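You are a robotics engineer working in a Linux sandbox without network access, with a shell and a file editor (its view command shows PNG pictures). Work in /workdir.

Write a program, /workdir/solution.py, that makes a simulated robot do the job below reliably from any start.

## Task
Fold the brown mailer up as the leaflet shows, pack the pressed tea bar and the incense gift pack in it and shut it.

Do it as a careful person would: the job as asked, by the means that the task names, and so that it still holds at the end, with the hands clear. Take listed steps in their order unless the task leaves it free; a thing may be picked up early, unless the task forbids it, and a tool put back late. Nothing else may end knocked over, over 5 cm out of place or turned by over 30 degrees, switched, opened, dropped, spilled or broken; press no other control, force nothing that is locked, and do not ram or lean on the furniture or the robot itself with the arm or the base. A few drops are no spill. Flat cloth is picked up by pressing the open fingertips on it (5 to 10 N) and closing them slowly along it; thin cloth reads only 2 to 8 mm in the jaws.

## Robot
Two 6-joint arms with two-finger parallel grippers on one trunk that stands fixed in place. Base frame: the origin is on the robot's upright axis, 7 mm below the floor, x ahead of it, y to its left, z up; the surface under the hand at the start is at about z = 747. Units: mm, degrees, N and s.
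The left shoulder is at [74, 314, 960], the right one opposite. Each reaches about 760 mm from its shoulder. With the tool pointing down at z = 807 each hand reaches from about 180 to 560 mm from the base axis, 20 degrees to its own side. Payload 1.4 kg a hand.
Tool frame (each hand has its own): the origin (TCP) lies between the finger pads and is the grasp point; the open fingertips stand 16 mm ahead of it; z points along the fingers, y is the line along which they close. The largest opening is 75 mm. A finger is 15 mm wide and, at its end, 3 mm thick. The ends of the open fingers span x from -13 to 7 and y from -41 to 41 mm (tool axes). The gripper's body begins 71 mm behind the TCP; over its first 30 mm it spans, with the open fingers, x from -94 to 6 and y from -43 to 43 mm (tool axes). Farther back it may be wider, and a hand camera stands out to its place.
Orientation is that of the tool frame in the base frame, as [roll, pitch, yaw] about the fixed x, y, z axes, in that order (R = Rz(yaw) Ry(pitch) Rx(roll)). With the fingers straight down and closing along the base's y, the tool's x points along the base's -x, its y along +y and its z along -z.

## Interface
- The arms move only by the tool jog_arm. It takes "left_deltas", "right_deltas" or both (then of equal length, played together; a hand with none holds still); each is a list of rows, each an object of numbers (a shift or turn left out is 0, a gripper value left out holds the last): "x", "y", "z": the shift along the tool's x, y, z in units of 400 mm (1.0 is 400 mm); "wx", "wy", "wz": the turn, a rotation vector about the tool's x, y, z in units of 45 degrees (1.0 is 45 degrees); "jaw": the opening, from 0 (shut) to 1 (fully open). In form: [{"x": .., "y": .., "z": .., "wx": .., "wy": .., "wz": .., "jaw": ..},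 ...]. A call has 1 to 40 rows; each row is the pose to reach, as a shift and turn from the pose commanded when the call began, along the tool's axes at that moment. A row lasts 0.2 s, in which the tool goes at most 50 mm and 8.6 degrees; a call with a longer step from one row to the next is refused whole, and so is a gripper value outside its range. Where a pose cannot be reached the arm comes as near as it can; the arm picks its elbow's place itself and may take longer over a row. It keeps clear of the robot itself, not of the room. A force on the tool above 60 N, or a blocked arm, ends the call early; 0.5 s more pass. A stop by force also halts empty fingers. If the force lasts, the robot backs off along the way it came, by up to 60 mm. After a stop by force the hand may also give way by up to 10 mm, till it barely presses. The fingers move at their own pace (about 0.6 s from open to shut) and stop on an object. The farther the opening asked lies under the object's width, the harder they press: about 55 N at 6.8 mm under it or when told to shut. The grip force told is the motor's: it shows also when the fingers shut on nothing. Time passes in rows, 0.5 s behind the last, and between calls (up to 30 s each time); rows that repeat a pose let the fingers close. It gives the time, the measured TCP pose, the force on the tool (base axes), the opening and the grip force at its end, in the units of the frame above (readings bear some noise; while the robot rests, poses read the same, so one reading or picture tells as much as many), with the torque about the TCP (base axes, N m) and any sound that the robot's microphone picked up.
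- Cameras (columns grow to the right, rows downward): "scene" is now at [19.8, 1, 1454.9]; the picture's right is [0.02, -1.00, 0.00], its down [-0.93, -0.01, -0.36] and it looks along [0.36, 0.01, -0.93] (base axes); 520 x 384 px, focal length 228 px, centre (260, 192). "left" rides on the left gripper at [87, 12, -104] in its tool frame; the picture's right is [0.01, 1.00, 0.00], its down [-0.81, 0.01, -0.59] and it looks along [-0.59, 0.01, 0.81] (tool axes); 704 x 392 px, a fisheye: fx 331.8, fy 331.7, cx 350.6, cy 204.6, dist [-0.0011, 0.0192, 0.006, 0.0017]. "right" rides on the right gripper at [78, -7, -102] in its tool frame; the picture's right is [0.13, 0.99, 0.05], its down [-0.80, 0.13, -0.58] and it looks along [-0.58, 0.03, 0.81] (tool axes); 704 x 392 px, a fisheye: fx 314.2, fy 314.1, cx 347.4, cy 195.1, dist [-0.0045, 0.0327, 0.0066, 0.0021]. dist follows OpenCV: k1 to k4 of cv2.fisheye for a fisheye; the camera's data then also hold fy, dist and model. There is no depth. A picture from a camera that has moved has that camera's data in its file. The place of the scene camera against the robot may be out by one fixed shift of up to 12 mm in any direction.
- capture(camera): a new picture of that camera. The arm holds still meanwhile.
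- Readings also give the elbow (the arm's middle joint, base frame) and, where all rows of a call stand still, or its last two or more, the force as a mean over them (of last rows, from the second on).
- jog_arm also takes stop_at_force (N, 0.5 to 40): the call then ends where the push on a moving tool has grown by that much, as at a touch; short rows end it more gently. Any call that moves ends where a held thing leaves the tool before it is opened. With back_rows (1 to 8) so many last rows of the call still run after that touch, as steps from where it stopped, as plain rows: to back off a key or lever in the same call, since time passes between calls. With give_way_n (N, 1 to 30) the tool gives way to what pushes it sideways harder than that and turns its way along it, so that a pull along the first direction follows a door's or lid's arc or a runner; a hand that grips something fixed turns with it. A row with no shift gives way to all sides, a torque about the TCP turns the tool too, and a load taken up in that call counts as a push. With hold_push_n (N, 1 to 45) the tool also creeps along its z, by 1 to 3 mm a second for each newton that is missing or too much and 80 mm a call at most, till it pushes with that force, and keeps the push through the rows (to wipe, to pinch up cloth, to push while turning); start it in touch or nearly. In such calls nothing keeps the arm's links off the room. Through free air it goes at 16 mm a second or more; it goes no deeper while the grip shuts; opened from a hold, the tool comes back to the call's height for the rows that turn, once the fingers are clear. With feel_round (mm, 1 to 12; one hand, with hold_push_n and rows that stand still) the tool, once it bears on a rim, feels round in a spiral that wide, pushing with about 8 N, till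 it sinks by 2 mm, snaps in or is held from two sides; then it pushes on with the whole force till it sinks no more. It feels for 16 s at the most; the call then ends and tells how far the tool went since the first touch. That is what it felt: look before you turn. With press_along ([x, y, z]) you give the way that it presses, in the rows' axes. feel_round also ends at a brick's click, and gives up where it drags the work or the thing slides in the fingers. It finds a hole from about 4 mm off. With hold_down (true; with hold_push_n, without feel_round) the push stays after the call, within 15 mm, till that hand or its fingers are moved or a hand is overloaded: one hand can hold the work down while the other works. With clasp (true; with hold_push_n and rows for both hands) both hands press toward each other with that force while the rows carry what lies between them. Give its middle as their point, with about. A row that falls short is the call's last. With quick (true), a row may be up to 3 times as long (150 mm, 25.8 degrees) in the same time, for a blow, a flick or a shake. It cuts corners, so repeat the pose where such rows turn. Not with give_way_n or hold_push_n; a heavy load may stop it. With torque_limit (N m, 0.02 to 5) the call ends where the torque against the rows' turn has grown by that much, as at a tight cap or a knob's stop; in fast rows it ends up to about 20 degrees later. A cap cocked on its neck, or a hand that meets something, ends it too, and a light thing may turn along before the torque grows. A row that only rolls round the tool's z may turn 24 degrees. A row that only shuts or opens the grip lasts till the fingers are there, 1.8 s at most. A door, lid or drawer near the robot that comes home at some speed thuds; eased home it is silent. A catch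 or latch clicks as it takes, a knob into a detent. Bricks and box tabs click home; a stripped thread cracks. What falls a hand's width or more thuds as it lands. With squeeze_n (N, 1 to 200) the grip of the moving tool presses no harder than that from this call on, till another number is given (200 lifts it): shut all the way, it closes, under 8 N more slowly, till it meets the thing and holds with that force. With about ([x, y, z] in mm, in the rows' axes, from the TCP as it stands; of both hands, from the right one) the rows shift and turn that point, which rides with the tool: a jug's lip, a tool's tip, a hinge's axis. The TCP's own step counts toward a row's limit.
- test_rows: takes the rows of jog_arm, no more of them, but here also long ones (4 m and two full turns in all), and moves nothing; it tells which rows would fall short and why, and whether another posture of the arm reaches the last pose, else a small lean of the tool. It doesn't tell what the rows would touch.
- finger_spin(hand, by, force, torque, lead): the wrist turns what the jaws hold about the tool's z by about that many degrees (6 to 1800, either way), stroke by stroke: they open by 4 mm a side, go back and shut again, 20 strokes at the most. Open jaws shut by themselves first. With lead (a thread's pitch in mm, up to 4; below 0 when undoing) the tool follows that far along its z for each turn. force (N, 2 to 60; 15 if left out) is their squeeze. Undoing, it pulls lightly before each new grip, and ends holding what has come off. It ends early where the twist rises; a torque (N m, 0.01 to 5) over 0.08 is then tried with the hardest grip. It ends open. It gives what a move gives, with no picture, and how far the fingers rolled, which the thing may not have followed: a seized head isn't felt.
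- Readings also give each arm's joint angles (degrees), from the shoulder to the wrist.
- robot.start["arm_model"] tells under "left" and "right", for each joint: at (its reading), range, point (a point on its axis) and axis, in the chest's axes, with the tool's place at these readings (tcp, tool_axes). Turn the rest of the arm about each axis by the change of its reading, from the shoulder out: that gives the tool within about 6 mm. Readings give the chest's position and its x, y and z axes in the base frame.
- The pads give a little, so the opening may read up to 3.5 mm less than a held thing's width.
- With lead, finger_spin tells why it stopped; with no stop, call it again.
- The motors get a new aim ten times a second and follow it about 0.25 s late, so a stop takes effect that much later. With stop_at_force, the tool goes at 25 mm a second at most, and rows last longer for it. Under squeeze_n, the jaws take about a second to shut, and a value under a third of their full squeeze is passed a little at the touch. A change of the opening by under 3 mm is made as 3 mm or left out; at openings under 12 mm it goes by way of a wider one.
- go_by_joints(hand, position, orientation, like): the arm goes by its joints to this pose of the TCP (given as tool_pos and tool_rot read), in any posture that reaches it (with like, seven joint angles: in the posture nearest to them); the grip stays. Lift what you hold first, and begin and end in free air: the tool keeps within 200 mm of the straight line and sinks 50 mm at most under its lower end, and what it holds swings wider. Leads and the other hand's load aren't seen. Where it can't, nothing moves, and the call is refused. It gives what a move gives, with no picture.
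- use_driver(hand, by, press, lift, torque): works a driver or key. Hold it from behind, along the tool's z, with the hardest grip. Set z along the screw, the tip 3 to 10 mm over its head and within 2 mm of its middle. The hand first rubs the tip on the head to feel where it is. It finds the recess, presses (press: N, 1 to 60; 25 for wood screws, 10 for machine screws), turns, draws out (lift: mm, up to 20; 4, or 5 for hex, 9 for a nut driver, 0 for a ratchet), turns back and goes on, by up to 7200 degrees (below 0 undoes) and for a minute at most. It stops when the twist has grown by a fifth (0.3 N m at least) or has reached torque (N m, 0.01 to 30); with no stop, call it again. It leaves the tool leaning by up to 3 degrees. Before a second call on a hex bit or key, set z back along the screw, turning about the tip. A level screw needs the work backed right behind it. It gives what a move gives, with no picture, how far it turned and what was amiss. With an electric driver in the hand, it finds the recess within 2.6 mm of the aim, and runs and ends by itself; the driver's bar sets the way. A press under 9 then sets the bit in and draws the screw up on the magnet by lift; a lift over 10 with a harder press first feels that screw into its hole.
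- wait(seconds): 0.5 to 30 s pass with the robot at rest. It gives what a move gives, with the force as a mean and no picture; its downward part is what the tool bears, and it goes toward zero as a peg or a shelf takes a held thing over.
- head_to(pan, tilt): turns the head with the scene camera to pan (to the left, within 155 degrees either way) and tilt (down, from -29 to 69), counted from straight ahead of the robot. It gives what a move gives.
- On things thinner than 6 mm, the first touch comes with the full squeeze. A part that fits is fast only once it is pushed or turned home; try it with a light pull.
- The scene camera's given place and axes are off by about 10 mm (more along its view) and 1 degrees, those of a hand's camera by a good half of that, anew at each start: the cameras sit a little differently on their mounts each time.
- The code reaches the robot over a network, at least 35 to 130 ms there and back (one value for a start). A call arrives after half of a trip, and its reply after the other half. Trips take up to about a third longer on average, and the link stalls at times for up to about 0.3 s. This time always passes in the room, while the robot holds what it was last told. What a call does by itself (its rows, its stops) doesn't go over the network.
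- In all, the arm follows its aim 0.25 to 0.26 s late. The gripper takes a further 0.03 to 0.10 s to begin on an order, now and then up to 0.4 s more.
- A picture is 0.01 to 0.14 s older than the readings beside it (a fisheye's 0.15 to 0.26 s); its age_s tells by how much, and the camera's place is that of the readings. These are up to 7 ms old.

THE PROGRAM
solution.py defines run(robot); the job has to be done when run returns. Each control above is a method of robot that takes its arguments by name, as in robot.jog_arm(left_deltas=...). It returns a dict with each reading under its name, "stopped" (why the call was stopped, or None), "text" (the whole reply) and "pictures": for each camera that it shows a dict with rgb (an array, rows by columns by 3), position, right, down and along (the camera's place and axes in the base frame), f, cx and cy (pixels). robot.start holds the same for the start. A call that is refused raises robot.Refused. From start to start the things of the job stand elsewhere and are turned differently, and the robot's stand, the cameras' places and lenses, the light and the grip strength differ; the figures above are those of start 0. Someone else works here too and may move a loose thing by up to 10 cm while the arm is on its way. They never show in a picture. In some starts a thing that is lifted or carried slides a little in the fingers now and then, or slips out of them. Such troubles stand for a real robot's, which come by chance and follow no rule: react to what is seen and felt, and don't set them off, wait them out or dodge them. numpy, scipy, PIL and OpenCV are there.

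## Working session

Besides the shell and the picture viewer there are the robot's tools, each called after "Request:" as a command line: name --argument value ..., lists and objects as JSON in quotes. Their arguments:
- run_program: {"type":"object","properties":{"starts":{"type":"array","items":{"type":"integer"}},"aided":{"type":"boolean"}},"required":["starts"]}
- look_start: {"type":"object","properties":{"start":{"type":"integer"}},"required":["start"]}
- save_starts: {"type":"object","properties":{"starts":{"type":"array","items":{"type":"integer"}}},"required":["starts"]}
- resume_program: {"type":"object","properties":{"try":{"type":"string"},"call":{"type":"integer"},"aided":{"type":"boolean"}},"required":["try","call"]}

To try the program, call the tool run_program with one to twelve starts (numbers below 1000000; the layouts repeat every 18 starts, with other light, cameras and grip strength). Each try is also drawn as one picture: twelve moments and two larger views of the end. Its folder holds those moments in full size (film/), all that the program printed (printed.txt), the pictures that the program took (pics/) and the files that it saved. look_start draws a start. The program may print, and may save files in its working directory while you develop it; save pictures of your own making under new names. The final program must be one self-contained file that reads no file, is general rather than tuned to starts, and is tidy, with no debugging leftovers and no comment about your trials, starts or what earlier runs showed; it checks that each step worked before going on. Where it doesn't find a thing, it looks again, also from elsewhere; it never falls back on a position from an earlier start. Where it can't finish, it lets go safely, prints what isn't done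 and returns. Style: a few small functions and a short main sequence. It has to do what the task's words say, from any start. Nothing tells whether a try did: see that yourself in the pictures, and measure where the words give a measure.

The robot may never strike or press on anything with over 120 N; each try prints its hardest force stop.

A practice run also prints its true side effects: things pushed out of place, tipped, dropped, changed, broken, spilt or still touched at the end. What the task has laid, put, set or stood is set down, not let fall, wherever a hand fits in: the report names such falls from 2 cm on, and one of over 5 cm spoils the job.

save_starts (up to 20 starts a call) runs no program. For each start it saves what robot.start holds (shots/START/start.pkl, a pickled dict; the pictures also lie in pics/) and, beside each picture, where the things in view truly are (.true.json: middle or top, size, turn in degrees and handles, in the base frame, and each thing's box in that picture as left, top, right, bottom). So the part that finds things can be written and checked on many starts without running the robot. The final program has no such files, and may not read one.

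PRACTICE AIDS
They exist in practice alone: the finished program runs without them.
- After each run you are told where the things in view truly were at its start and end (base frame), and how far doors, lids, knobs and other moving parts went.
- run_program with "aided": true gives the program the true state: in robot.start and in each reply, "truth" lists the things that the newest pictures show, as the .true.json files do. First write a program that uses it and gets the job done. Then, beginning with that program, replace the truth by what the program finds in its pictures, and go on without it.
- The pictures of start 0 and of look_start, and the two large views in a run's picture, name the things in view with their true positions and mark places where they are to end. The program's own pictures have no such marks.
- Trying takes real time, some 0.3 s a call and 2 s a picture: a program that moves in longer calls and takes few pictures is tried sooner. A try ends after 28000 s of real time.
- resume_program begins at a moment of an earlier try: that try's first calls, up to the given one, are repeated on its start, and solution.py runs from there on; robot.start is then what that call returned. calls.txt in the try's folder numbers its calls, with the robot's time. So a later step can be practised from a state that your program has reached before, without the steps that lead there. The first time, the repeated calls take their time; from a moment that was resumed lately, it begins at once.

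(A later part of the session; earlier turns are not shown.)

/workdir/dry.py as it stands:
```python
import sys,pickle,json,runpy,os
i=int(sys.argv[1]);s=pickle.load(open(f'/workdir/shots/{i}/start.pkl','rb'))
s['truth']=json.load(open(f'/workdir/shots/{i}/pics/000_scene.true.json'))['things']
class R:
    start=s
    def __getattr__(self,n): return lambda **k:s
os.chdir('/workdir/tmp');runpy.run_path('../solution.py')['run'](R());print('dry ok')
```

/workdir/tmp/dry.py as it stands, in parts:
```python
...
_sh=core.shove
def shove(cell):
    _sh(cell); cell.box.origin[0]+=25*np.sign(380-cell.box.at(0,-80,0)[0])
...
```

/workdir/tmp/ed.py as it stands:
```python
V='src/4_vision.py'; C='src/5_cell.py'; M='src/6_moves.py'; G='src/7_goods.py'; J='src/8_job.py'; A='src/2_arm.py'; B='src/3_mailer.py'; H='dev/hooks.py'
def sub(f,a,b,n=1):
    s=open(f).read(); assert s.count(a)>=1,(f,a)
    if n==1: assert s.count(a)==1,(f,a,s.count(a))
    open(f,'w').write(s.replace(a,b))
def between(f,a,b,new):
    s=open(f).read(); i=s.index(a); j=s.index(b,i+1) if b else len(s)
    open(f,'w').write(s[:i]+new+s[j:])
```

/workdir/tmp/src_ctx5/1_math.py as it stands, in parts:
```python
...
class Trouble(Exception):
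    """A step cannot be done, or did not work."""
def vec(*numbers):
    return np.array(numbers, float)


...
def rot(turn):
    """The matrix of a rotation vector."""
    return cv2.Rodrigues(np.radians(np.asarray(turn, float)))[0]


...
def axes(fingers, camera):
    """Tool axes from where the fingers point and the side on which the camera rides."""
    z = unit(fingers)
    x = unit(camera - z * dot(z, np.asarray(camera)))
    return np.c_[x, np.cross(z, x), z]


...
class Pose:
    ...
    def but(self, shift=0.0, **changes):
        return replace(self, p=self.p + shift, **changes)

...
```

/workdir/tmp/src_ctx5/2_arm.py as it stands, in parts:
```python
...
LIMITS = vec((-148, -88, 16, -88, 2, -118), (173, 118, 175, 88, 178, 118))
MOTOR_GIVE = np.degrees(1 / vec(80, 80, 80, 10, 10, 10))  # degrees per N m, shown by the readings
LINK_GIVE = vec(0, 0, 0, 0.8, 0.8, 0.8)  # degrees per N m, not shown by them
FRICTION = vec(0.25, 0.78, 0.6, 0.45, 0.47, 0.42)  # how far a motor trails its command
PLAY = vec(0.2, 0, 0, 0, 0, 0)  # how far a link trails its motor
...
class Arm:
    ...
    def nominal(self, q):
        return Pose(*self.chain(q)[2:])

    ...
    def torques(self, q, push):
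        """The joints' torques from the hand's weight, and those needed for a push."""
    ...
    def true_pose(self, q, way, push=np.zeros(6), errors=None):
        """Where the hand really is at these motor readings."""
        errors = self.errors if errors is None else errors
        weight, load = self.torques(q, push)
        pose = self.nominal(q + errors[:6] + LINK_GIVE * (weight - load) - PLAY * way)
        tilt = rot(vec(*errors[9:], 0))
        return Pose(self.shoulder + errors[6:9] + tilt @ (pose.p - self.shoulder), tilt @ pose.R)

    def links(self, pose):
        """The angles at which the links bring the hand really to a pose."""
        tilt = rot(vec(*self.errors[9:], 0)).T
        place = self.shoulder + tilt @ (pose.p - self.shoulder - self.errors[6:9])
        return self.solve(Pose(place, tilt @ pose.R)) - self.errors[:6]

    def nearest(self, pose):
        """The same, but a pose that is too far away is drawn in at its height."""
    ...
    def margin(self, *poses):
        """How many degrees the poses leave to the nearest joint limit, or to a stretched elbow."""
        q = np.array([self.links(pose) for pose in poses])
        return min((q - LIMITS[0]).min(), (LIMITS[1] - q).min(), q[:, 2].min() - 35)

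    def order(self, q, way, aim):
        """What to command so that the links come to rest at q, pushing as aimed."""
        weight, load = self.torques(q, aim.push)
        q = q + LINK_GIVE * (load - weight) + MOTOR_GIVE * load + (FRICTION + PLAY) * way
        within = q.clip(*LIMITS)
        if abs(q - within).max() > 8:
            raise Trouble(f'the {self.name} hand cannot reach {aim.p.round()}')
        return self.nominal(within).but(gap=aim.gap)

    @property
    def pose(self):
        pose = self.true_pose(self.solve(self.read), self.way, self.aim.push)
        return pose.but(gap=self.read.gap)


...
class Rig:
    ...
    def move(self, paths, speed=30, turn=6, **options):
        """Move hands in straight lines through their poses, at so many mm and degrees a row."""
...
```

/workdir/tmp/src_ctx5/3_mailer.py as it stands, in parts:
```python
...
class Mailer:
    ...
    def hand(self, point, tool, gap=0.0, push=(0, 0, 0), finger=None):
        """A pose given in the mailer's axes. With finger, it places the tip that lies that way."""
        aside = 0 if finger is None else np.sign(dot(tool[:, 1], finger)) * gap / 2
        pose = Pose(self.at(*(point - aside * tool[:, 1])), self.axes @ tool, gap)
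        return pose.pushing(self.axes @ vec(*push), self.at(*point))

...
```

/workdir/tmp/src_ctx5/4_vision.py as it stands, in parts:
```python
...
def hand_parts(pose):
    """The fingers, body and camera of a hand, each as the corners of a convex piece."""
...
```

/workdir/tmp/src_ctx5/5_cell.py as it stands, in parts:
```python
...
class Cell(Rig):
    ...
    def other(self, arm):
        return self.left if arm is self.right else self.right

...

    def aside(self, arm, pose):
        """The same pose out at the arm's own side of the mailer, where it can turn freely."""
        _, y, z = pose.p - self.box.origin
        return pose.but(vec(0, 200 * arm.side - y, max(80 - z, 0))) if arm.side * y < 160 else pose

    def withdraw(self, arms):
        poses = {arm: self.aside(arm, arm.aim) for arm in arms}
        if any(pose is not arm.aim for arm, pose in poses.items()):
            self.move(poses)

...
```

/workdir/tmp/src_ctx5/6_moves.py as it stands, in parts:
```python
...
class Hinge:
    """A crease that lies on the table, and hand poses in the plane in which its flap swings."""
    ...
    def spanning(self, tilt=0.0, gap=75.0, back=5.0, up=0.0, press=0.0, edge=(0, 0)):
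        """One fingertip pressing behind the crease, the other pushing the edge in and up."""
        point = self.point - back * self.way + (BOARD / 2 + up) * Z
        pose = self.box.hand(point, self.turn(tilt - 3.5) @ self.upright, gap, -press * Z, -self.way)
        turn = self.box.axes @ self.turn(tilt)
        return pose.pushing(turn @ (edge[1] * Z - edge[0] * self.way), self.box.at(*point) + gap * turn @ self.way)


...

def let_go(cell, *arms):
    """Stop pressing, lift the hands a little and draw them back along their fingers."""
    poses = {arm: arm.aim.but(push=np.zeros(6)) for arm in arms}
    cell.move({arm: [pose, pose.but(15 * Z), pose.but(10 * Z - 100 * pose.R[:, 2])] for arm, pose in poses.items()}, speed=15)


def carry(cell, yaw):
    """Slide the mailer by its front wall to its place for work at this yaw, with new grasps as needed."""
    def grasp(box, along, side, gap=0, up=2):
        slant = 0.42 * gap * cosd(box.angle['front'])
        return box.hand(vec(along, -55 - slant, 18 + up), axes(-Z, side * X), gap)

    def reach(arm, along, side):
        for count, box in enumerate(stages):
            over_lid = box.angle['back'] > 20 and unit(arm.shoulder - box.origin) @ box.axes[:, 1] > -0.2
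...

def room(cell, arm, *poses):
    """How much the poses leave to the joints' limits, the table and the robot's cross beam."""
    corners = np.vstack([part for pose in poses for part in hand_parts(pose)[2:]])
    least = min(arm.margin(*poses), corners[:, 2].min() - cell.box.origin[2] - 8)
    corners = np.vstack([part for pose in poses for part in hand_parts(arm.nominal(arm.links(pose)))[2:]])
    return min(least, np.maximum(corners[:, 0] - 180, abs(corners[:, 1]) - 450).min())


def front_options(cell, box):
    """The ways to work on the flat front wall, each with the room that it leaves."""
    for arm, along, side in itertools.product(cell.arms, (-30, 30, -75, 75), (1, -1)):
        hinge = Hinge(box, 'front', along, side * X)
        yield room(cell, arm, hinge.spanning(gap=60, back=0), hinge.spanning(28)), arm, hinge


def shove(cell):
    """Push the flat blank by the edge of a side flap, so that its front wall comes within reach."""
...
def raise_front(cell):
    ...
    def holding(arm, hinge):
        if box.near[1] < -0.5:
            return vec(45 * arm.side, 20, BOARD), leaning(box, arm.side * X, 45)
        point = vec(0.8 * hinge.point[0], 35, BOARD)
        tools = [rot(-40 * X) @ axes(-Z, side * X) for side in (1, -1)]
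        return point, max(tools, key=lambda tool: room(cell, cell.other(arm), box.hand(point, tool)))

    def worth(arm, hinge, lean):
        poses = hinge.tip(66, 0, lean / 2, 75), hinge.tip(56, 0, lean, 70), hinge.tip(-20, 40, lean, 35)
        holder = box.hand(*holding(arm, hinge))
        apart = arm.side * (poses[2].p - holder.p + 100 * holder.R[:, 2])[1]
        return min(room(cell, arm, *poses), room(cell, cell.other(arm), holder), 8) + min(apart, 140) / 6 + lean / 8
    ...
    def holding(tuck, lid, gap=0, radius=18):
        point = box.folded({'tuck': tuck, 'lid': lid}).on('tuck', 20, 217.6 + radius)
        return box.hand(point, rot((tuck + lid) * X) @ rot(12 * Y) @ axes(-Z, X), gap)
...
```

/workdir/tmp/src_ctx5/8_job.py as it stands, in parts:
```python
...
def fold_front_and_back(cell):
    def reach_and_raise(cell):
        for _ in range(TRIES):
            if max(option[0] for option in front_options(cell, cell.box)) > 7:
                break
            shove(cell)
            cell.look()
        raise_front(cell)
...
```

```bash
cd /workdir && python3 - <<'E'
import sys; sys.path.insert(0,'tmp')
from ed import *
between(C,"    def aside(self","    def withdraw",'''    def aside(self, arm, pose):
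        """Much the same pose out at the arm's own side of the mailer, where it can turn freely."""
        _, y, z = pose.p - self.box.origin
        if arm.side * y > 160:
            return pose
        q = arm.nearest(pose.but(vec(0, 200 * arm.side - y, max(80 - z, 0))))
        return arm.true_pose(q.clip(LIMITS[0] + 5, LIMITS[1] - 5), 0).but(gap=pose.gap)

''')
between(A,"    def order(self","    @property",'''    def motors(self, q, way, push):
        """The motors' commands with which the links come to rest at q, pushing so."""
        weight, load = self.torques(q, push)
        return q + LINK_GIVE * (load - weight) + MOTOR_GIVE * load + (FRICTION + PLAY) * way

    def order(self, q, way, aim):
        """The same as a pose to command."""
        q = self.motors(q, way, aim.push)
        if abs(q - q.clip(*LIMITS)).max() > 8:
            raise Trouble(f'the {self.name} hand cannot reach {aim.p.round()}')
        return self.nominal(q.clip(*LIMITS)).but(gap=aim.gap)

''')
between(M,"def room(","def shove",'''def room(cell, arm, *poses):
    """How much the poses leave to the joints' limits, the table and the robot's cross beam."""
    orders = [arm.nominal(arm.motors(arm.links(pose), 0, pose.push)) for pose in poses]
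    real, told = (np.vstack([part for pose in each for part in hand_parts(pose)[2:]]) for each in (poses, orders))
    return min(arm.margin(*poses), real[:, 2].min() - cell.box.origin[2] - 8,
               np.maximum(told[:, 0] - 180, abs(told[:, 1]) - 450).min())


def front_options(cell, box):
    """The ways to work on the flat front wall, each with the room that it leaves."""
    for arm, along, side in itertools.product(cell.arms, (-30, 30, -75, 75), (1, -1)):
        hinge = Hinge(box, 'front', along, side * X)
        yield room(cell, arm, hinge.spanning(back=8, press=26, edge=(0, -4)), hinge.spanning(28)), arm, hinge


''')
between(M,"def let_go(","def carry",'''def let_go(cell, *arms):
    """Stop pressing, lift the hands a little and draw them back, but not toward the robot."""
    def path(pose):
        back = np.maximum(10 * Z - 100 * pose.R[:, 2], (0, -100, 0))
        return [pose, pose.but(15 * Z), pose.but(back)]
    cell.move({arm: path(arm.aim.but(push=np.zeros(6))) for arm in arms}, speed=15)


''')
sub(M,'''        tools = [rot(-40 * X) @ axes(-Z, side * X) for side in (1, -1)]
        return point, max(tools, key=lambda tool: room(cell, cell.other(arm), box.hand(point, tool)))''',
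'''        tools = [rot(-lean * X) @ axes(-Z, side * X) for lean in (40, 34, 28) for side in (1, -1)]
        return point, max(tools, key=lambda tool: min(room(cell, cell.other(arm), box.hand(point, tool, push=-26 * Z)), 8))''')
sub(M,"holder = box.hand(*holding(arm, hinge))","holder = box.hand(*holding(arm, hinge), push=-26 * Z)")
sub(J,"cell.box)) > 7:","cell.box)) > 4:")
E
./mk full; time python3 tmp/dry.py "range(18)" 2>&1 | cut -c1-250 | grep -v places
```

```text
LAYOUT 0
    shove right [190. -51.   0.] [0. 1. 0.] 65 5.480910425844348
    pry left [ 75.  -54.    1.5] [-1.  0.  0.] 4.652231172852851
    push left [-30.  -54.    1.5] [-1.  0.  0.] 8
   blank leaflet:-2(r[ 381 -217  897] f0 swing)
LAYOUT 1
    pry right [-30.  -54.    1.5] [-1.  0.  0.] 30.01483623379731
    push right [-30.  -54.    1.5] [-1.  0.  0.] 8
   blank leaflet:-2(r[ 411 -299  891] f0 swing)
LAYOUT 2
    pry right [ 75.  -54.    1.5] [1. 0. 0.] 32.08412561649173
    push left [ 30.  -54.    1.5] [1. 0. 0.] 8
LAYOUT 3
    shove right [224.  30.   0.] [-1. -0. -0.] 95 14.833333333333334
    pry right [-75.  -54.    1.5] [1. 0. 0.] 10.640297090694816
    push right [ 30.  -54.    1.5] [1. 0. 0.] 0
   blank leaflet:17(r[ 332 -414  891] f0 swing)
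   carry margin:-3(r[337 104 815] f0 move)
LAYOUT 4
    pry left [-30.  -54.    1.5] [-1.  0.  0.] 34.36108797861971
    push right [ 30.  -54.    1.5] [-1.  0.  0.] 8
LAYOUT 5
    pry left [ 75.  -54.    1.5] [1. 0. 0.] 25.19355995458683
    push left [ 75.  -54.    1.5] [1. 0. 0.] 8
LAYOUT 6
    pry left [ 75.  -54.    1.5] [1. 0. 0.] 8.400868508627184
    push left [ 75.  -54.    1.5] [1. 0. 0.] 0
   blank leaflet:20(r[ 405 -325  892] f0 swing)
   raise_back leaflet:17(r[ 347 -232  746] f0 move)
   fold_ear leaflet:20(r[ 478 -156  795] f0 swing)
   wing/fold_wing leaflet:6(r[ 469 -142  845] f0 swing)
LAYOUT 7
    pry left [-30.  -54.    1.5] [-1.  0.  0.] 9.505045357227289
    push left [-75.  -54.    1.5] [-1.  0.  0.] 8
LAYOUT 8
    pry right [-75.  -54.    1.5] [1. 0. 0.] 25.15927379855816
    push left [-75.  -54.    1.5] [1. 0. 0.] 8
LAYOUT 9
    pry right [ 30.  -54.    1.5] [1. 0. 0.] 25.503839299886934
    push left [ 75.  -54.    1.5] [1. 0. 0.] 8
LAYOUT 10
    pry right [ 30.  -54.    1.5] [1. 0. 0.] 35.418933797477294
    push left [ 30.  -54.    1.5] [1. 0. 0.] 8
LAYOUT 11
    pry left [-75.  -54.    1.5] [-1.  0.  0.] 22.534627712154958
    push left [-75.  -54.    1.5] [-1.  0.  0.] 8
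   move_aside/pick margin:-3(r[ 575 -377  836] f0 move)
LAYOUT 12
    pry right [-30.  -54.    1.5] [-1.  0.  0.] 47.672788863791766
    push right [ 30.  -54.    1.5] [-1.  0.  0.] 8
LAYOUT 13
    pry left [-75.  -54.    1.5] [1. 0. 0.] 18.150219403818895
    push left [-30.  -54.    1.5] [1. 0. 0.] 8
   blank leaflet:2(r[ 450 -222  892] f0 swing)
LAYOUT 14
    pry right [-30.  -54.    1.5] [1. 0. 0.] 42.44525545320717
    push left [ 30.  -54.    1.5] [1. 0. 0.] 8
   carry margin:-2(l[ 337 -101  818] f0 move)
LAYOUT 15
    shove right [190. -51.   0.] [0. 1. 0.] 95 9.468332540199595
    shove left [-190.  -51.    0.] [0. 1. 0.] 65 13.190161527165932
    pry left [-30.  -54.    1.5] [-1.  0.  0.] 11.431930819596175
    push left [-30.  -54.    1.5] [-1.  0.  0.] 8
   blank leaflet:-2(r[ 391 -310  897] f0 swing)
LAYOUT 16
    pry right [ 75.  -54.    1.5] [-1.  0.  0.] 17.015304282934196
    push right [ 30.  -54.    1.5] [1. 0. 0.] 8
LAYOUT 17
    pry left [-30.  -54.    1.5] [-1.  0.  0.] 23.105611344700847
    push left [-30.  -54.    1.5] [-1.  0.  0.] 8
real	1m57.122s
user	1m57.183s
sys	0m0.256s
```

Request:
run_program --starts '[17,0,6,10]' --aided true

```text
start 17: the program ran to its end; ended at 1284 s after 568 calls; force stops 0; side effects: none; picture: runs/051_start17/film.png
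truly, at the start (base frame, mm): brown mailer middle [395.0, 37.0, 735.0], turned -88.0 degrees; pressed tea bar middle [402.0, 321.0, 743.0], turned -76.0 degrees; brown mailer inside top [399.0, 37.0, 736.0], turned -88.0 degrees; incense gift pack middle [464.0, -356.0, 742.0], turned -45.0 degrees; brown mailer right inner wall middle [402.0, -156.0, 735.0], turned to 0.0 degrees (shut 90.0, open 0.0); brown mailer left outer wall middle [391.0, 165.0, 735.0], turned to -0.0 degrees (shut 90.0, open 0.0); brown mailer right wall top middle [401.0, -124.0, 735.0], turned to 0.0 degrees (shut 90.0, open 0.0); brown mailer left wall top middle [390.0, 198.0, 735.0], turned to 0.0 degrees (shut 90.0, open 0.0); brown mailer left front ear middle [309.0, 153.0, 735.0], turned to -0.0 degrees (shut 90.0, open 0.0); brown mailer right outer wall middle [400.0, -91.0, 735.0], turned to -0.0 degrees (shut 90.0, open 0.0); brown mailer left inner wall middle [388.0, 230.0, 735.0], turned to 0.0 degrees (shut 90.0, open 0.0); brown mailer right front ear middle [317.0, -84.0, 735.0], turned to -0.0 degrees (shut 90.0, open 0.0); brown mailer left back ear middle [473.0, 158.0, 735.0], turned to 0.0 degrees (shut 90.0, open 0.0); brown mailer right back ear middle [482.0, -79.0, 735.0], turned to 0.0 degrees (shut 90.0, open 0.0); brown mailer front wall middle [312.0, 34.0, 735.0], turned to 0.0 degrees (shut 90.0, open 0.0); brown mailer back wall middle [479.0, 40.0, 735.0], turned to -0.0 degrees (shut 90.0, open 0.0)
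truly, at the end (base frame, mm): brown mailer right wall top middle [405.0, -94.0, 794.0], turned to 91.0 degrees (shut 90.0, open 0.0); brown mailer left wall top middle [405.0, 96.0, 794.0], turned to 95.0 degrees (shut 90.0, open 0.0); brown mailer right outer wall middle [405.0, -98.0, 765.0], turned to 89.5 degrees (shut 90.0, open 0.0); brown mailer left outer wall middle [405.0, 99.0, 765.0], turned to 89.6 degrees (shut 90.0, open 0.0); brown mailer right lid wing middle [405.0, -87.0, 771.0], turned to 88.9 degrees (shut 90.0, open 0.0); brown mailer left lid wing middle [405.0, 89.0, 772.0], turned to 87.9 degrees (shut 90.0, open 0.0); brown mailer left inner wall middle [405.0, 93.0, 764.0], turned to 85.4 degrees (shut 90.0, open 0.0)
truly, parts that move: brown mailer right inner wall turns from 90 (shut) to 0 (open) degrees: 0 at the start, 0 to 109.9 on the way, 88.3 at the end; brown mailer left outer wall turns from 90 (shut) to 0 (open) degrees: -0 at the start, -0 to 90.4 on the way, 89.6 at the end; brown mailer right wall top turns from 90 (shut) to 0 (open) degrees: 0 at the start, 0 to 99 on the way, 91 at the end; brown mailer left wall top turns from 90 (shut) to 0 (open) degrees: 0 at the start, 0 to 99.4 on the way, 95 at the end; brown mailer left front ear turns from 90 (shut) to 0 (open) degrees: -0 at the start, -18.8 to 147 on the way, 89.5 at the end; brown mailer right outer wall turns from 90 (shut) to 0 (open) degrees: -0 at the start, -0 to 90.4 on the way, 89.5 at the end; brown mailer left inner wall turns from 90 (shut) to 0 (open) degrees: 0 at the start, 0 to 110.3 on the way, 85.4 at the end; brown mailer right front ear turns from 90 (shut) to 0 (open) degrees: -0 at the start, -18.8 to 150.6 on the way, 89.5 at the end

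start 0: the program ran to its end; ended at 1453 s after 646 calls; force stops 0; side effects: none; picture: runs/051_start0/film.png
truly, at the start (base frame, mm): brown mailer middle [326.0, 63.0, 749.0], turned -89.0 degrees; pressed tea bar middle [373.0, 350.0, 755.0], turned -83.0 degrees; brown mailer inside top [330.0, 63.0, 750.0], turned -89.0 degrees; incense gift pack middle [337.0, -251.0, 755.0], turned 53.0 degrees; brown mailer right front ear middle [247.0, -58.0, 749.0], turned to -0.0 degrees (shut 90.0, open 0.0); brown mailer right wall top middle [330.0, -98.0, 749.0], turned to 0.0 degrees (shut 90.0, open 0.0); brown mailer right outer wall middle [329.0, -65.0, 749.0], turned to -0.0 degrees (shut 90.0, open 0.0); brown mailer right inner wall middle [331.0, -130.0, 749.0], turned to 0.0 degrees (shut 90.0, open 0.0); brown mailer front wall middle [243.0, 61.0, 749.0], turned to 0.0 degrees (shut 90.0, open 0.0); brown mailer right back ear middle [411.0, -54.0, 749.0], turned to 0.0 degrees (shut 90.0, open 0.0); brown mailer back wall middle [410.0, 65.0, 749.0], turned to -0.0 degrees (shut 90.0, open 0.0); brown mailer right lid wing middle [495.0, -42.0, 749.0], turned to 0.0 degrees (shut 90.0, open 0.0); brown mailer left front ear middle [242.0, 180.0, 749.0], turned to -0.0 degrees (shut 90.0, open 0.0); brown mailer left inner wall middle [322.0, 256.0, 749.0], turned to 0.0 degrees (shut 90.0, open 0.0); brown mailer lid middle [492.0, 67.0, 749.0], turned to -0.0 degrees (shut 90.0, open 0.0); brown mailer left outer wall middle [323.0, 191.0, 749.0], turned to -0.0 degrees (shut 90.0, open 0.0)
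truly, at the end (base frame, mm): brown mailer inside top [405.0, -5.0, 750.0], turned -92.0 degrees; incense gift pack middle [380.0, 8.0, 758.0], turned 87.0 degrees; brown mailer right wall top middle [397.0, -100.0, 808.0], turned to 89.7 degrees (shut 90.0, open 0.0); brown mailer right lid wing middle [394.0, -92.0, 798.0], turned to 88.8 degrees (shut 90.0, open 0.0); brown mailer left wall top middle [405.0, 90.0, 807.0], turned to 94.9 degrees (shut 90.0, open 0.0); brown mailer right outer wall middle [397.0, -103.0, 778.0], turned to 89.5 degrees (shut 90.0, open 0.0); brown mailer left lid wing middle [401.0, 83.0, 798.0], turned to 87.9 degrees (shut 90.0, open 0.0); brown mailer left outer wall middle [405.0, 93.0, 778.0], turned to 89.6 degrees (shut 90.0, open 0.0); brown mailer tuck flap middle [351.0, -3.0, 805.0], turned to 100.3 degrees (shut 90.0, open 0.0)
truly, parts that move: brown mailer right front ear turns from 90 (shut) to 0 (open) degrees: -0 at the start, -20.2 to 156.3 on the way, 89.5 at the end; brown mailer right wall top turns from 90 (shut) to 0 (open) degrees: 0 at the start, 0 to 98.7 on the way, 89.7 at the end; brown mailer right outer wall turns from 90 (shut) to 0 (open) degrees: -0 at the start, -0 to 90.6 on the way, 89.5 at the end; brown mailer right inner wall turns from 90 (shut) to 0 (open) degrees: 0 at the start, 0 to 108.9 on the way, 89.6 at the end; brown mailer front wall turns from 90 (shut) to 0 (open) degrees: 0 at the start, 0 to 145.4 on the way, 89.4 at the end; brown mailer right back ear turns from 90 (shut) to 0 (open) degrees: 0 at the start, 0 to 140.7 on the way, 89.5 at the end; brown mailer back wall turns from 90 (shut) to 0 (open) degrees: -0 at the start, -0 to 124.7 on the way, 91 at the end; brown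 mailer right lid wing turns from 90 (shut) to 0 (open) degrees: 0 at the start, 0 to 149.3 on the way, 88.8 at the end

start 6: the program ran to its end; ended at 942 s after 413 calls; force stops 0; side effects: none; picture: runs/051_start6/film.png
truly, at the start (base frame, mm): brown mailer middle [414.0, -38.0, 744.0], turned 109.0 degrees; pressed tea bar middle [328.0, -416.0, 751.0], turned 93.0 degrees; brown mailer inside top [411.0, -40.0, 745.0], turned 109.0 degrees; incense gift pack middle [479.0, 216.0, 751.0], turned -154.0 degrees; brown mailer left lid wing middle [293.0, -195.0, 744.0], turned to 0.0 degrees (shut 90.0, open 0.0); brown mailer left back ear middle [375.0, -177.0, 744.0], turned to 0.0 degrees (shut 90.0, open 0.0); brown mailer lid middle [258.0, -92.0, 744.0], turned to -0.0 degrees (shut 90.0, open 0.0); brown mailer left wall top middle [467.0, -191.0, 744.0], turned to 0.0 degrees (shut 90.0, open 0.0); brown mailer left outer wall middle [456.0, -159.0, 744.0], turned to -0.0 degrees (shut 90.0, open 0.0); brown mailer left inner wall middle [477.0, -221.0, 744.0], turned to 0.0 degrees (shut 90.0, open 0.0); brown mailer back wall middle [335.0, -66.0, 744.0], turned to -0.0 degrees (shut 90.0, open 0.0); brown mailer tuck flap middle [184.0, -118.0, 744.0], turned to -0.0 degrees (shut 90.0, open 0.0); brown mailer left front ear middle [531.0, -124.0, 744.0], turned to -0.0 degrees (shut 90.0, open 0.0); leaflet middle [637.0, -280.0, 875.0], turned -114.0 degrees; brown mailer right lid wing middle [222.0, 10.0, 744.0], turned to 0.0 degrees (shut 90.0, open 0.0); brown mailer right back ear middle [298.0, 47.0, 744.0], turned to 0.0 degrees (shut 90.0, open 0.0)
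truly, at the end (base frame, mm): brown mailer middle [378.0, 26.0, 744.0], turned -96.0 degrees; pressed tea bar middle [328.0, -416.0, 751.0], turned 93.0 degrees; brown mailer inside top [382.0, 26.0, 745.0], turned -96.0 degrees; incense gift pack middle [366.0, 409.0, 751.0], turned -179.0 degrees; brown mailer left inner wall middle [399.0, 218.0, 745.0], turned to 0.4 degrees (shut 90.0, open 0.0); brown mailer left lid wing middle [462.0, 126.0, 854.0], turned to 0.3 degrees (shut 90.0, open 0.0); brown mailer left wall top middle [395.0, 186.0, 744.0], turned to 0.5 degrees (shut 90.0, open 0.0); brown mailer right lid wing middle [439.0, -90.0, 854.0], turned to -0.7 degrees (shut 90.0, open 0.0); brown mailer right wall top middle [363.0, -108.0, 794.0], turned to 33.4 degrees (shut 90.0, open 0.0); brown mailer left outer wall middle [392.0, 153.0, 744.0], turned to 0.0 degrees (shut 90.0, open 0.0); brown mailer left back ear middle [423.0, 121.0, 775.0], turned to 80.0 degrees (shut 90.0, open 0.0); brown mailer left front ear middle [355.0, 124.0, 775.0], turned to 89.3 degrees (shut 90.0, open 0.0); brown mailer right inner wall middle [366.0, -82.0, 809.0], turned to 70.4 degrees (shut 90.0, open 0.0); brown mailer right outer wall middle [365.0, -90.0, 768.0], turned to 52.4 degrees (shut 90.0, open 0.0); leaflet middle [637.0, -280.0, 875.0], turned -114.0 degrees; brown mailer right back ear middle [402.0, -73.0, 775.0], turned to 87.9 degrees (shut 90.0, open 0.0)
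truly, parts that move: brown mailer left lid wing turns from 90 (shut) to 0 (open) degrees: 0 at the start, 0 to 0.3 on the way, 0.3 at the end; brown mailer left back ear turns from 90 (shut) to 0 (open) degrees: 0 at the start, -7.6 to 141 on the way, 80 at the end; brown mailer lid turns from 90 (shut) to 0 (open) degrees: -0 at the start, -6.5 to 0.3 on the way, -2.9 at the end; brown mailer left wall top turns from 90 (shut) to 0 (open) degrees: 0 at the start, 0 to 0.6 on the way, 0.5 at the end; brown mailer left outer wall turns from 90 (shut) to 0 (open) degrees: -0 at the start, -0 to 11.3 on the way, 0 at the end; brown mailer left inner wall turns from 90 (shut) to 0 (open) degrees: 0 at the start, 0 to 0.4 on the way, 0.4 at the end; brown mailer back wall turns from 90 (shut) to 0 (open) degrees: -0 at the start, -0.1 to 139.7 on the way, 85.8 at the end; brown mailer tuck flap turns from 90 (shut) to 0 (open) degrees: -0 at the start, -0 to 32.9 on the way, 12 at the end

start 10: the program ran to its end; ended at 1153 s after 519 calls; force stops 0; side effects: none; picture: runs/051_start10/film.png
truly, at the start (base frame, mm): brown mailer middle [409.0, -34.0, 750.0], turned -145.0 degrees; pressed tea bar middle [349.0, 276.0, 757.0], turned 57.0 degrees; brown mailer inside top [411.0, -37.0, 751.0], turned -145.0 degrees; incense gift pack middle [490.0, -360.0, 757.0], turned 176.0 degrees; brown mailer right front ear middle [265.0, -34.0, 750.0], turned to -0.0 degrees (shut 90.0, open 0.0); brown mailer front wall middle [361.0, 34.0, 750.0], turned to 0.0 degrees (shut 90.0, open 0.0); brown mailer right outer wall middle [304.0, -107.0, 750.0], turned to -0.0 degrees (shut 90.0, open 0.0); brown mailer right wall top middle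 [277.0, -126.0, 750.0], turned to 0.0 degrees (shut 90.0, open 0.0); brown mailer right inner wall middle [251.0, -144.0, 750.0], turned to 0.0 degrees (shut 90.0, open 0.0); brown mailer right back ear middle [359.0, -169.0, 750.0], turned to 0.0 degrees (shut 90.0, open 0.0); brown mailer left front ear middle [459.0, 101.0, 750.0], turned to -0.0 degrees (shut 90.0, open 0.0); brown mailer right lid wing middle [415.0, -232.0, 750.0], turned to 0.0 degrees (shut 90.0, open 0.0); brown mailer back wall middle [457.0, -102.0, 750.0], turned to -0.0 degrees (shut 90.0, open 0.0); brown mailer left outer wall middle [514.0, 39.0, 750.0], turned to -0.0 degrees (shut 90.0, open 0.0); brown mailer lid middle [504.0, -170.0, 750.0], turned to -0.0 degrees (shut 90.0, open 0.0); brown mailer left wall top middle [541.0, 58.0, 750.0], turned to 0.0 degrees (shut 90.0, open 0.0)
truly, at the end (base frame, mm): brown mailer right wall top middle [382.0, -90.0, 809.0], turned to 90.3 degrees (shut 90.0, open 0.0); brown mailer left wall top middle [391.0, 100.0, 809.0], turned to 95.0 degrees (shut 90.0, open 0.0); brown mailer right outer wall middle [382.0, -93.0, 780.0], turned to 89.5 degrees (shut 90.0, open 0.0); brown mailer right inner wall middle [382.0, -86.0, 780.0], turned to 89.0 degrees (shut 90.0, open 0.0); brown mailer right lid wing middle [383.0, -82.0, 785.0], turned to 89.0 degrees (shut 90.0, open 0.0); brown mailer left outer wall middle [391.0, 104.0, 780.0], turned to 89.6 degrees (shut 90.0, open 0.0); brown mailer left inner wall middle [391.0, 97.0, 779.0], turned to 85.3 degrees (shut 90.0, open 0.0); brown mailer left lid wing middle [391.0, 93.0, 785.0], turned to 87.8 degrees (shut 90.0, open 0.0)
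truly, parts that move: brown mailer right front ear turns from 90 (shut) to 0 (open) degrees: -0 at the start, -21.2 to 148.7 on the way, 89.5 at the end; brown mailer front wall turns from 90 (shut) to 0 (open) degrees: 0 at the start, 0 to 145.6 on the way, 89.2 at the end; brown mailer right outer wall turns from 90 (shut) to 0 (open) degrees: -0 at the start, -0 to 90.4 on the way, 89.5 at the end; brown mailer right wall top turns from 90 (shut) to 0 (open) degrees: 0 at the start, 0 to 99.4 on the way, 90.3 at the end; brown mailer right inner wall turns from 90 (shut) to 0 (open) degrees: 0 at the start, 0 to 104.3 on the way, 89 at the end; brown mailer right back ear turns from 90 (shut) to 0 (open) degrees: 0 at the start, -4.9 to 147.2 on the way, 89.5 at the end; brown mailer left front ear turns from 90 (shut) to 0 (open) degrees: -0 at the start, -21.2 to 152.1 on the way, 89.5 at the end; brown mailer right lid wing turns from 90 (shut) to 0 (open) degrees: 0 at the start, 0 to 145.4 on the way, 89 at the end
```

```bash
cd /workdir && ./o 051_start17 | cut -c1-220
```

```text
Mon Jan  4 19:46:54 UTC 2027
#### /workdir/runs/051_start17
== find the blank t 1.1
places [384.   0.] [438.   0.]
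cal [-8.7 -1.3 -3.5] [14] [0.3 0.9 0.6 0.8 0.4 0.4]
MARK cal 41
== make room for it t 76.6
good pressed tea bar Good(middle=array([394. , 320.4, 731.5]), way=array([-0.2,  1. ,  0. ]), length=81.23735046386719, width=33.1859245300293) True [60.8]
> move_aside pressed tea bar @47
pick pressed tea bar left Good(middle=array([394.3, 320.5, 731.5]), way=array([-0.2,  1. ,  0. ]), length=81.22216033935547, width=33.05290222167969) 0 43.0
   closer Good(middle=array([395.5, 320.9, 731.5]), way=array([-0.2,  1. ,  0. ]), length=86.33735656738281, width=40.46628952026367)
   gap 43.4
aside [388.  408.  736.5] [-1.  0.  0.]
   gap 43.4
   gap 43.4
good pressed tea bar Good(middle=array([389.3, 407.5, 731.5]), way=array([1., 0., 0.]), length=79.41940307617188, width=33.034881591796875) True [147.7]
good incense gift pack Good(middle=array([ 457.3, -356.9,  731.5]), way=array([-0.7,  0.7,  0. ]), length=102.95316314697266, width=23.604087829589844) True [126.8]
  look 72 pics 24 (904, [0, 0, 0]) [386.9  35.8] -88 err [-8.1 -1.2] 0.1  | true 
MARK room 73
== fold up the front and back walls t 115.3
> raise_front @73
pry left [-30.  -54.    1.5] [-1.  0.  0.] 27.5
push left [-30.  -54.    1.5] [-1.  0.  0.] 8
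  look 111 pics 28 (894, [0, 0, 0]) [392.1  35.8] -90 err [-8.9 -1.2] 0.4  | true F=53
MARK front 112
carry left [-25, -1] 13
  look 125 pics 32 (733, [0, 0, 0]) [384.2 -18.9] -15 err [-8.8 -1.9] 0.4  | true 
carry right [-25, -1] 3
  look 138 pics 36 (736, [0, 0, 0]) [388.4 -21.2] -1 err [-8.6 -2.2] 0.5  | true 
> overfold_front @138
  look 158 pics 40 (717, [0, 0, 0]) [388.3 -21.3] -1 err [-8.7 -2.3] 0.5 Rfe=5 | true F=82
MARK side 159
> raise_back @159
  look 184 pics 44 (535, [0, 1696, 0]) [388. -26.] -1 err [-9. -2.] 0.5 Lid=6 Rfe=6 | true B=61 Tk=13
> overfold_back @184
  look 200 pics 48 (491, [0, 1874, 0]) [386.  -29.3] -1 err [-10.   -1.3] 0.3 Lid=5 Rfe=21 Lfe=6 Lbe=4 | true F=86 B=78 Rfe=-7 Lfe=-7
MARK back 201
== fold in the ears t 454.2
carry right [70, -1] 12
  look 214 pics 52 (882, [0, 34, 0]) [340.7 -13.7] -75 err [-9.3 -1.7] 0.3 Rfe=14 | true B=76 Rfe=-5
carry left [-25, -1] 3
  look 227 pics 56 (864, [0, 0, 0]) [396.8  -1.3] -90 err [-8.2 -1.3] 0.1  | true 
> fold_ear back ear 1 @232
> fold_ear front ear 1 @241
  look 256 pics 60 (816, [0, 0, 0]) [398.4   0.7] -89 err [-8.6 -1.3] 0.2  | true F=81 B=69 Rfe=90 Rbe=84
> fold_ear back ear -1 @261
> fold_ear front ear -1 @270
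  look 285 pics 64 (823, [0, 0, 0]) [398.6   0.7] -89 err [-8.4 -1.3] 0.3 Lfe=10 | true Lfe=88 Lbe=86
MARK ears 286
== roll the side walls over them t 666.0
> get_under 1 @286
> press_ears -1 @295
  glance 458 [-0.9  8.4  0. ] -89.2 87.0 84.4
> raise_side 1 @300
> roll_side 1 @303
> press_home 1 @315
318 r[ 81.6 -24.2  57. ] F[ 0  1 22] g40.3/0 | Rt=92 Ri=89 heard: click, click
  look 324 pics 72 (918, [0, 0, 0]) [397.4   1.9] -90 err [-8.6 -2.1] -0.0 Rbe=-6 Lfe=16 Lbe=8 | true F=91 B=91 Rbe=90 Ro=90 Rt=90 Ri=89 Lfe=80 Lbe=80
MARK side1 325
> get_under -1 @325
> press_home 1 @334
  glance 329 [ 1.7 -8.5  0. ] -90.5 86.7 89.3
> raise_side -1 @339
> roll_side -1 @341
> press_home -1 @353
  look 362 pics 80 (860, [0, 0, 0]) [399.9  -7.9] -91 err [-8.1 -2.9] 0.5 Rfe=-5 Rbe=-8 Lfe=9 Lt=33 Li=22 | true F=89 B=89 Lfe=88 Lbe=86 Lo=52 Lt=55 Li=62
> press_home 1 @364
  glance 325 [-0.5  1.1  0. ] -90.2 86.7 87.1
> raise_side -1 @369
> roll_side -1 @370
> press_home -1 @382
  look 391 pics 87 (862, [0, 0, 0]) [399.1  -4.9] -90 err [-7.9 -2.9] -0.2 Rfe=-6 Rbe=-7 Lfe=9 Lt=30 Li=-21 | true 
> press_home 1 @393
  glance 327 [-0.3  0.5  0. ] -89.8 86.6 86.9
> raise_side -1 @398
> roll_side -1 @399
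> press_home -1 @411
414 l[-82.  -23.7  58.9] F[ 1 -2 22] g40.3/0 | Lt=92 Li=89 heard: click, click
  look 420 pics 94 (909, [0, 0, 0]) [397.    1.3] -90 err [-8.  -1.7] 0.0 Rfe=-7 Rbe=-9 Lfe=7 Lbe=-6 Lt=-7 | true Lfe=90 Lbe=90 Lo=90 Lt=91 Li=89
MARK side-1 421
== pack the pressed tea bar t 950.8
> lay_in pressed tea bar 18 @421
pick pressed tea bar left Good(middle=array([389.2, 407.3, 731.5]), way=array([-1.,  0.,  0.]), length=79.92242431640625, width=33.7700080871582) 0 52.4
   closer Good(middle=array([391.4, 409.5, 731.5]), way=array([1., 0., 0.]), length=77.20976257324219, width=34.99999237060547)
   gap 43.4
   gap 43.4
   gap 43.4
   gap 43.4
  look 440 pics 99 (905, [0, 0, 0]) [399.5  -0.9] -89 err [-8.5 -1.9] -0.1 Rfe=-8 Rbe=-9 Lfe=7 Lbe=-9 Lt=-7 | true 
packed at [ 8.2 24.9  0. ]
MARK pre 444
== pack the incense gift pack t 990.9
> lay_in incense gift pack -4 @444
pick incense gift pack right Good(middle=array([ 457.5, -357.2,  731.5]), way=array([-0.7,  0.7,  0. ]), length=103.6603012084961, width=23.60409164428711) 0 42.3
   closer Good(middle=array([ 455. , -361.5,  731.5]), way=array([-0.7,  0.7,  0. ]), length=111.1334457397461, width=27.577159881591797)
   gap 34.3
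   gap 34.3
   gap 34.3
   gap 34.3
  look 463 pics 105 (919, [0, 0, 0]) [399.5  -1. ] -89 err [-8.5 -2. ] 0.1 Rfe=-8 Rbe=-9 Lfe=7 Lbe=-10 Lt=-7 | true 
packed at [-10.2 -11.2   0. ]
MARK inc 467
== fold the wings and the tuck flap t 1029.8
> press_home -1 @467
> fold_wing 1 @471
  look 489 pics 112 (836, [0, 0, 0]) [399.   -1.4] -90 err [-8.  -1.4] -0.7 Rfe=-8 Rbe=-8 Lfe=7 Lbe=-10 Lt=-6 | true Rw=86
> press_home 1 @489
> fold_wing -1 @493
  look 511 pics 118 (785, [0, 0, 0]) [398.7  -1.2] -89 err [-8.3 -2.2] -0.2 Rfe=-8 Rbe=-8 Lfe=7 Lbe=-10 Lt=-6 | true Lw=87
MARK wings 512
> fold_tuck @512
  look 532 pics 122 (809, [0, 0, 0]) [398.9  -1.1] -89 err [-8.1 -2.1] -0.1 Rfe=-8 Rbe=-8 Lfe=7 Lbe=-11 Lt=-8 Li=4 | true Tk=55 Lt=93 Li=87
MARK tuck 533
== shut the lid t 1196.5
> shut_lid @533
  look 564 pics 128 (955, [0, 62, 38]) [396.8  -1.4] -90 err [-8.2 -2.4] 0.2 Rfe=-8 Rbe=-8 Lfe=7 Lbe=-10 Lt=-11 Li=6 | true B=91 Lid=90 Tk=90 Rw=89 Lt=95
END 568 | true F=89 B=91 Lid=90 Tk=90 Rfe=90 Rbe=90 Ro=90 Rt=91 Ri=88 Rw=89 Lfe=90 Lbe=90 Lo=90 Lt=95 Li=85 Lw=88
```

View /workdir/runs/051_start17/film.png

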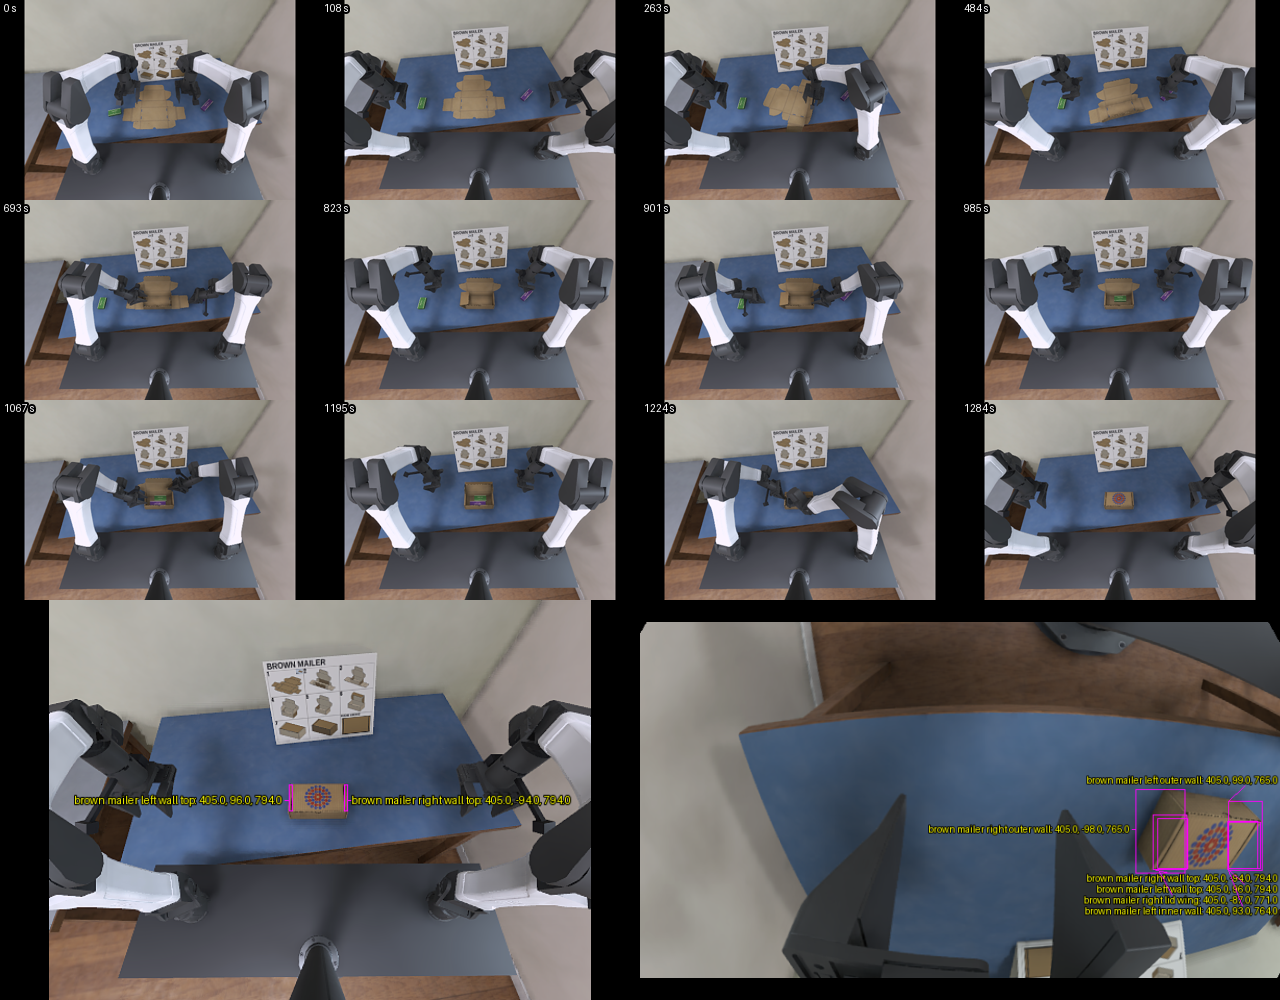

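```bash
cd /workdir; ./o 051_start0 | cut -c1-200 | grep -v "^good\|gap \|^aside\|MARK\|closer\|^pick" | sed 's/err \[\([^]]*\)\] \([-0-9.]*\)/e[\1]\2/; s/[RL][fb]e=-\?[0-9]* //g'
```

```text
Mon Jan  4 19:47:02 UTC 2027
#### /workdir/runs/051_start0
== find the blank t 1.1
places [376.  -8.] [438.   0.]
cal [ 0.5  0.7 -4.9] [16] [0.6 0.8 0.8 0.9 0.7 0.7]
== make room for it t 81.1
> move_aside pressed tea bar @51
> move_aside incense gift pack @73
  look 95 pics 30 (836, [0, 0, 0]) [327.   64.1] -89 e[1.  1.1]0.4  | true 
== fold up the front and back walls t 145.8
shove left [-190.  -51.    0.] [0. 1. 0.] 95 9.7
  look 105 pics 34 (881, [0, 0, 0]) [350.7  60.6] -101 e[-0.3  1.6]0.4  | true 
shove left [-190.  -51.    0.] [0. 1. 0.] 65 12.7
  look 114 pics 38 (855, [0, 0, 0]) [359.1  54.2] -109 e[0.1 1.2]0.3  | true 
> raise_front @114
pry right [ 30.  -54.    1.5] [1. 0. 0.] 6.3
push right [ 75.  -54.    1.5] [1. 0. 0.] 8
  look 152 pics 42 (875, [0, 0, 0]) [360.5  52.4] -108 e[0.5 1.4]-0.3  | true F=58
carry left [-25, -1] 15
  look 166 pics 46 (754, [0, 0, 0]) [371.7 -30. ] -16 e[0.7 0. ]0.4  | true 
carry right [-25, -1] 3
  look 179 pics 50 (773, [0, 0, 0]) [378.2 -33.4] -1 e[0.2 0.6]0.5  | true 
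> overfold_front @179
  look 200 pics 54 (757, [0, 0, 0]) [379.1 -34.1] -1 e[0.1 0.9]0.5  | true F=82
> raise_back @201
  look 226 pics 58 (550, [0, 1519, 0]) [378.5 -41.4] -1 e[-1.5  1.6]0.2  | true B=57 Lid=2 Tk=15
> overfold_back @226
  look 242 pics 62 (503, [0, 2190, 0]) [380.6 -45.8] -1 e[-1.4  1.2]-0.2 | true F=87 B=71 Lfe=-8
== fold in the ears t 533.2
carry right [70, -1] 12
  look 256 pics 66 (1051, [0, 0, 0]) [332.6 -20.7] -75 e[0.6 1.3]0.1  | true B=69 Rfe=-5
carry left [-25, -1] 3
  look 269 pics 70 (809, [0, 0, 0]) [394.9  -1.9] -90 e[-0.1  1.1]0.2  | true B=68
> fold_ear back ear 1 @274
> fold_ear front ear 1 @283
  look 298 pics 74 (811, [0, 0, 0]) [396.5  -2.6] -90 e[0.5 1.4]0.4 | true F=84 B=63 Rbe=84
> fold_ear back ear -1 @303
> fold_ear front ear -1 @312
  look 327 pics 78 (807, [0, 0, 0]) [397.   -1.8] -90 e[0.  1.2]0.4 | true Lbe=85
== roll the side walls over them t 746.3
> get_under 1 @328
> press_ears -1 @337
  glance 407 [ 7.6 11.8  0. ] -91.1 87.5 81.7
> raise_side 1 @342
> roll_side 1 @345
> press_home 1 @357
360 r[ 80.6 -24.2  60. ] F[ 1  0 22] g39.4/0 | Rt=90 Ri=90 heard: click, click
  look 366 pics 86 (879, [0, 0, 0]) [403.8   6. ] -91 e[0.8 0. ]0.6 | true F=91 B=88 Ro=90 Rt=89 Ri=90 Lbe=83
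> get_under -1 @367
> press_home 1 @376
  glance 369 [ -1.  -12.1   0. ] -92.0 86.7 87.5
> raise_side -1 @381
> roll_side -1 @383
> press_home -1 @395
  look 404 pics 94 (853, [0, 0, 0]) [403.3  -5.7] -92 e[0.3 0.3]0.4 Ri=4 Lt=33 Li=13 | true F=88 Lo=52 Lt=49 Li=64
> press_home 1 @406
  glance 359 [-0.7  1.3  0. ] -91.5 87.5 86.8
> raise_side -1 @411
> roll_side -1 @412
> press_home -1 @424
427 l[-80.4 -24.3  59.2] F[ 0 -1 23] g40.1/0 | Lt=91 Li=89 F=89 B=89 heard: click, click
  look 433 pics 101 (939, [0, 0, 0]) [401.5   0.8] -91 e[0.5 0.8]0.2 Ri=5 | true B=89 Lo=90 Lt=90 Li=89
== pack the pressed tea bar t 968.0
> lay_in pressed tea bar 18 @434
  look 455 pics 107 (905, [0, 0, 0]) [407.   -2.6] -90 e[-0.   1.4]0.4 Rt=4 Ri=5 | true 
packed at [18.1 28.9  0. ]
== pack the incense gift pack t 1010.0
> lay_in incense gift pack -4 @459
  look 478 pics 113 (921, [0, 0, 0]) [408.7  -2.9] -90 e[0.7 1.1]0.3 Ri=6 | true 
packed at [-13.  -14.4   0. ]
== fold the wings and the tuck flap t 1049.1
> press_home -1 @482
> fold_wing 1 @486
  look 504 pics 120 (842, [0, 0, 0]) [408.   -4.2] -91 e[1.  0.8]0.1 Ri=6 Lw=4 | true Rw=89
> press_home 1 @504
> fold_wing -1 @508
  look 526 pics 126 (790, [0, 0, 0]) [407.2  -3. ] -90 e[1.2 1. ]0.4 Ri=7 | true Lw=88
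> fold_tuck @527
  look 547 pics 130 (843, [0, 0, 0]) [407.3  -3.3] -90 e[0.3 0.7]0.4 Ri=7 | true Tk=54
== shut the lid t 1217.5
> shut_lid @548
  look 579 pics 136 (1027, [0, 29, 64]) [402.1  -4.1] -92 e[1.1 0.9]-0.1 Tk=-8 Ri=7 Li=5 | true B=91 Lid=76 Tk=100 Lt=94 Li=86
> shut_lid @579
  look 600 pics 142 (1043, [0, 21, 49]) [402.   -4.3] -92 e[1.  0.7]-0.0 Tk=-8 Ri=7 Li=5 | true 
> shut_lid @600
  look 621 pics 148 (1040, [0, 30, 68]) [401.9  -4.4] -92 e[0.9 0.6]-0.1 Tk=-8 Ri=7 Li=5 | true 
> shut_lid @621
  look 642 pics 154 (1040, [0, 44, 71]) [401.9  -4.6] -92 e[0.9 0.4]-0.0 Tk=-7 Ri=7 Li=5 | true 
END 646 | true F=89 B=91 Lid=76 Tk=100 Ro=90 Rt=90 Ri=90 Rw=89 Lo=90 Lt=95 Li=86 Lw=88
```

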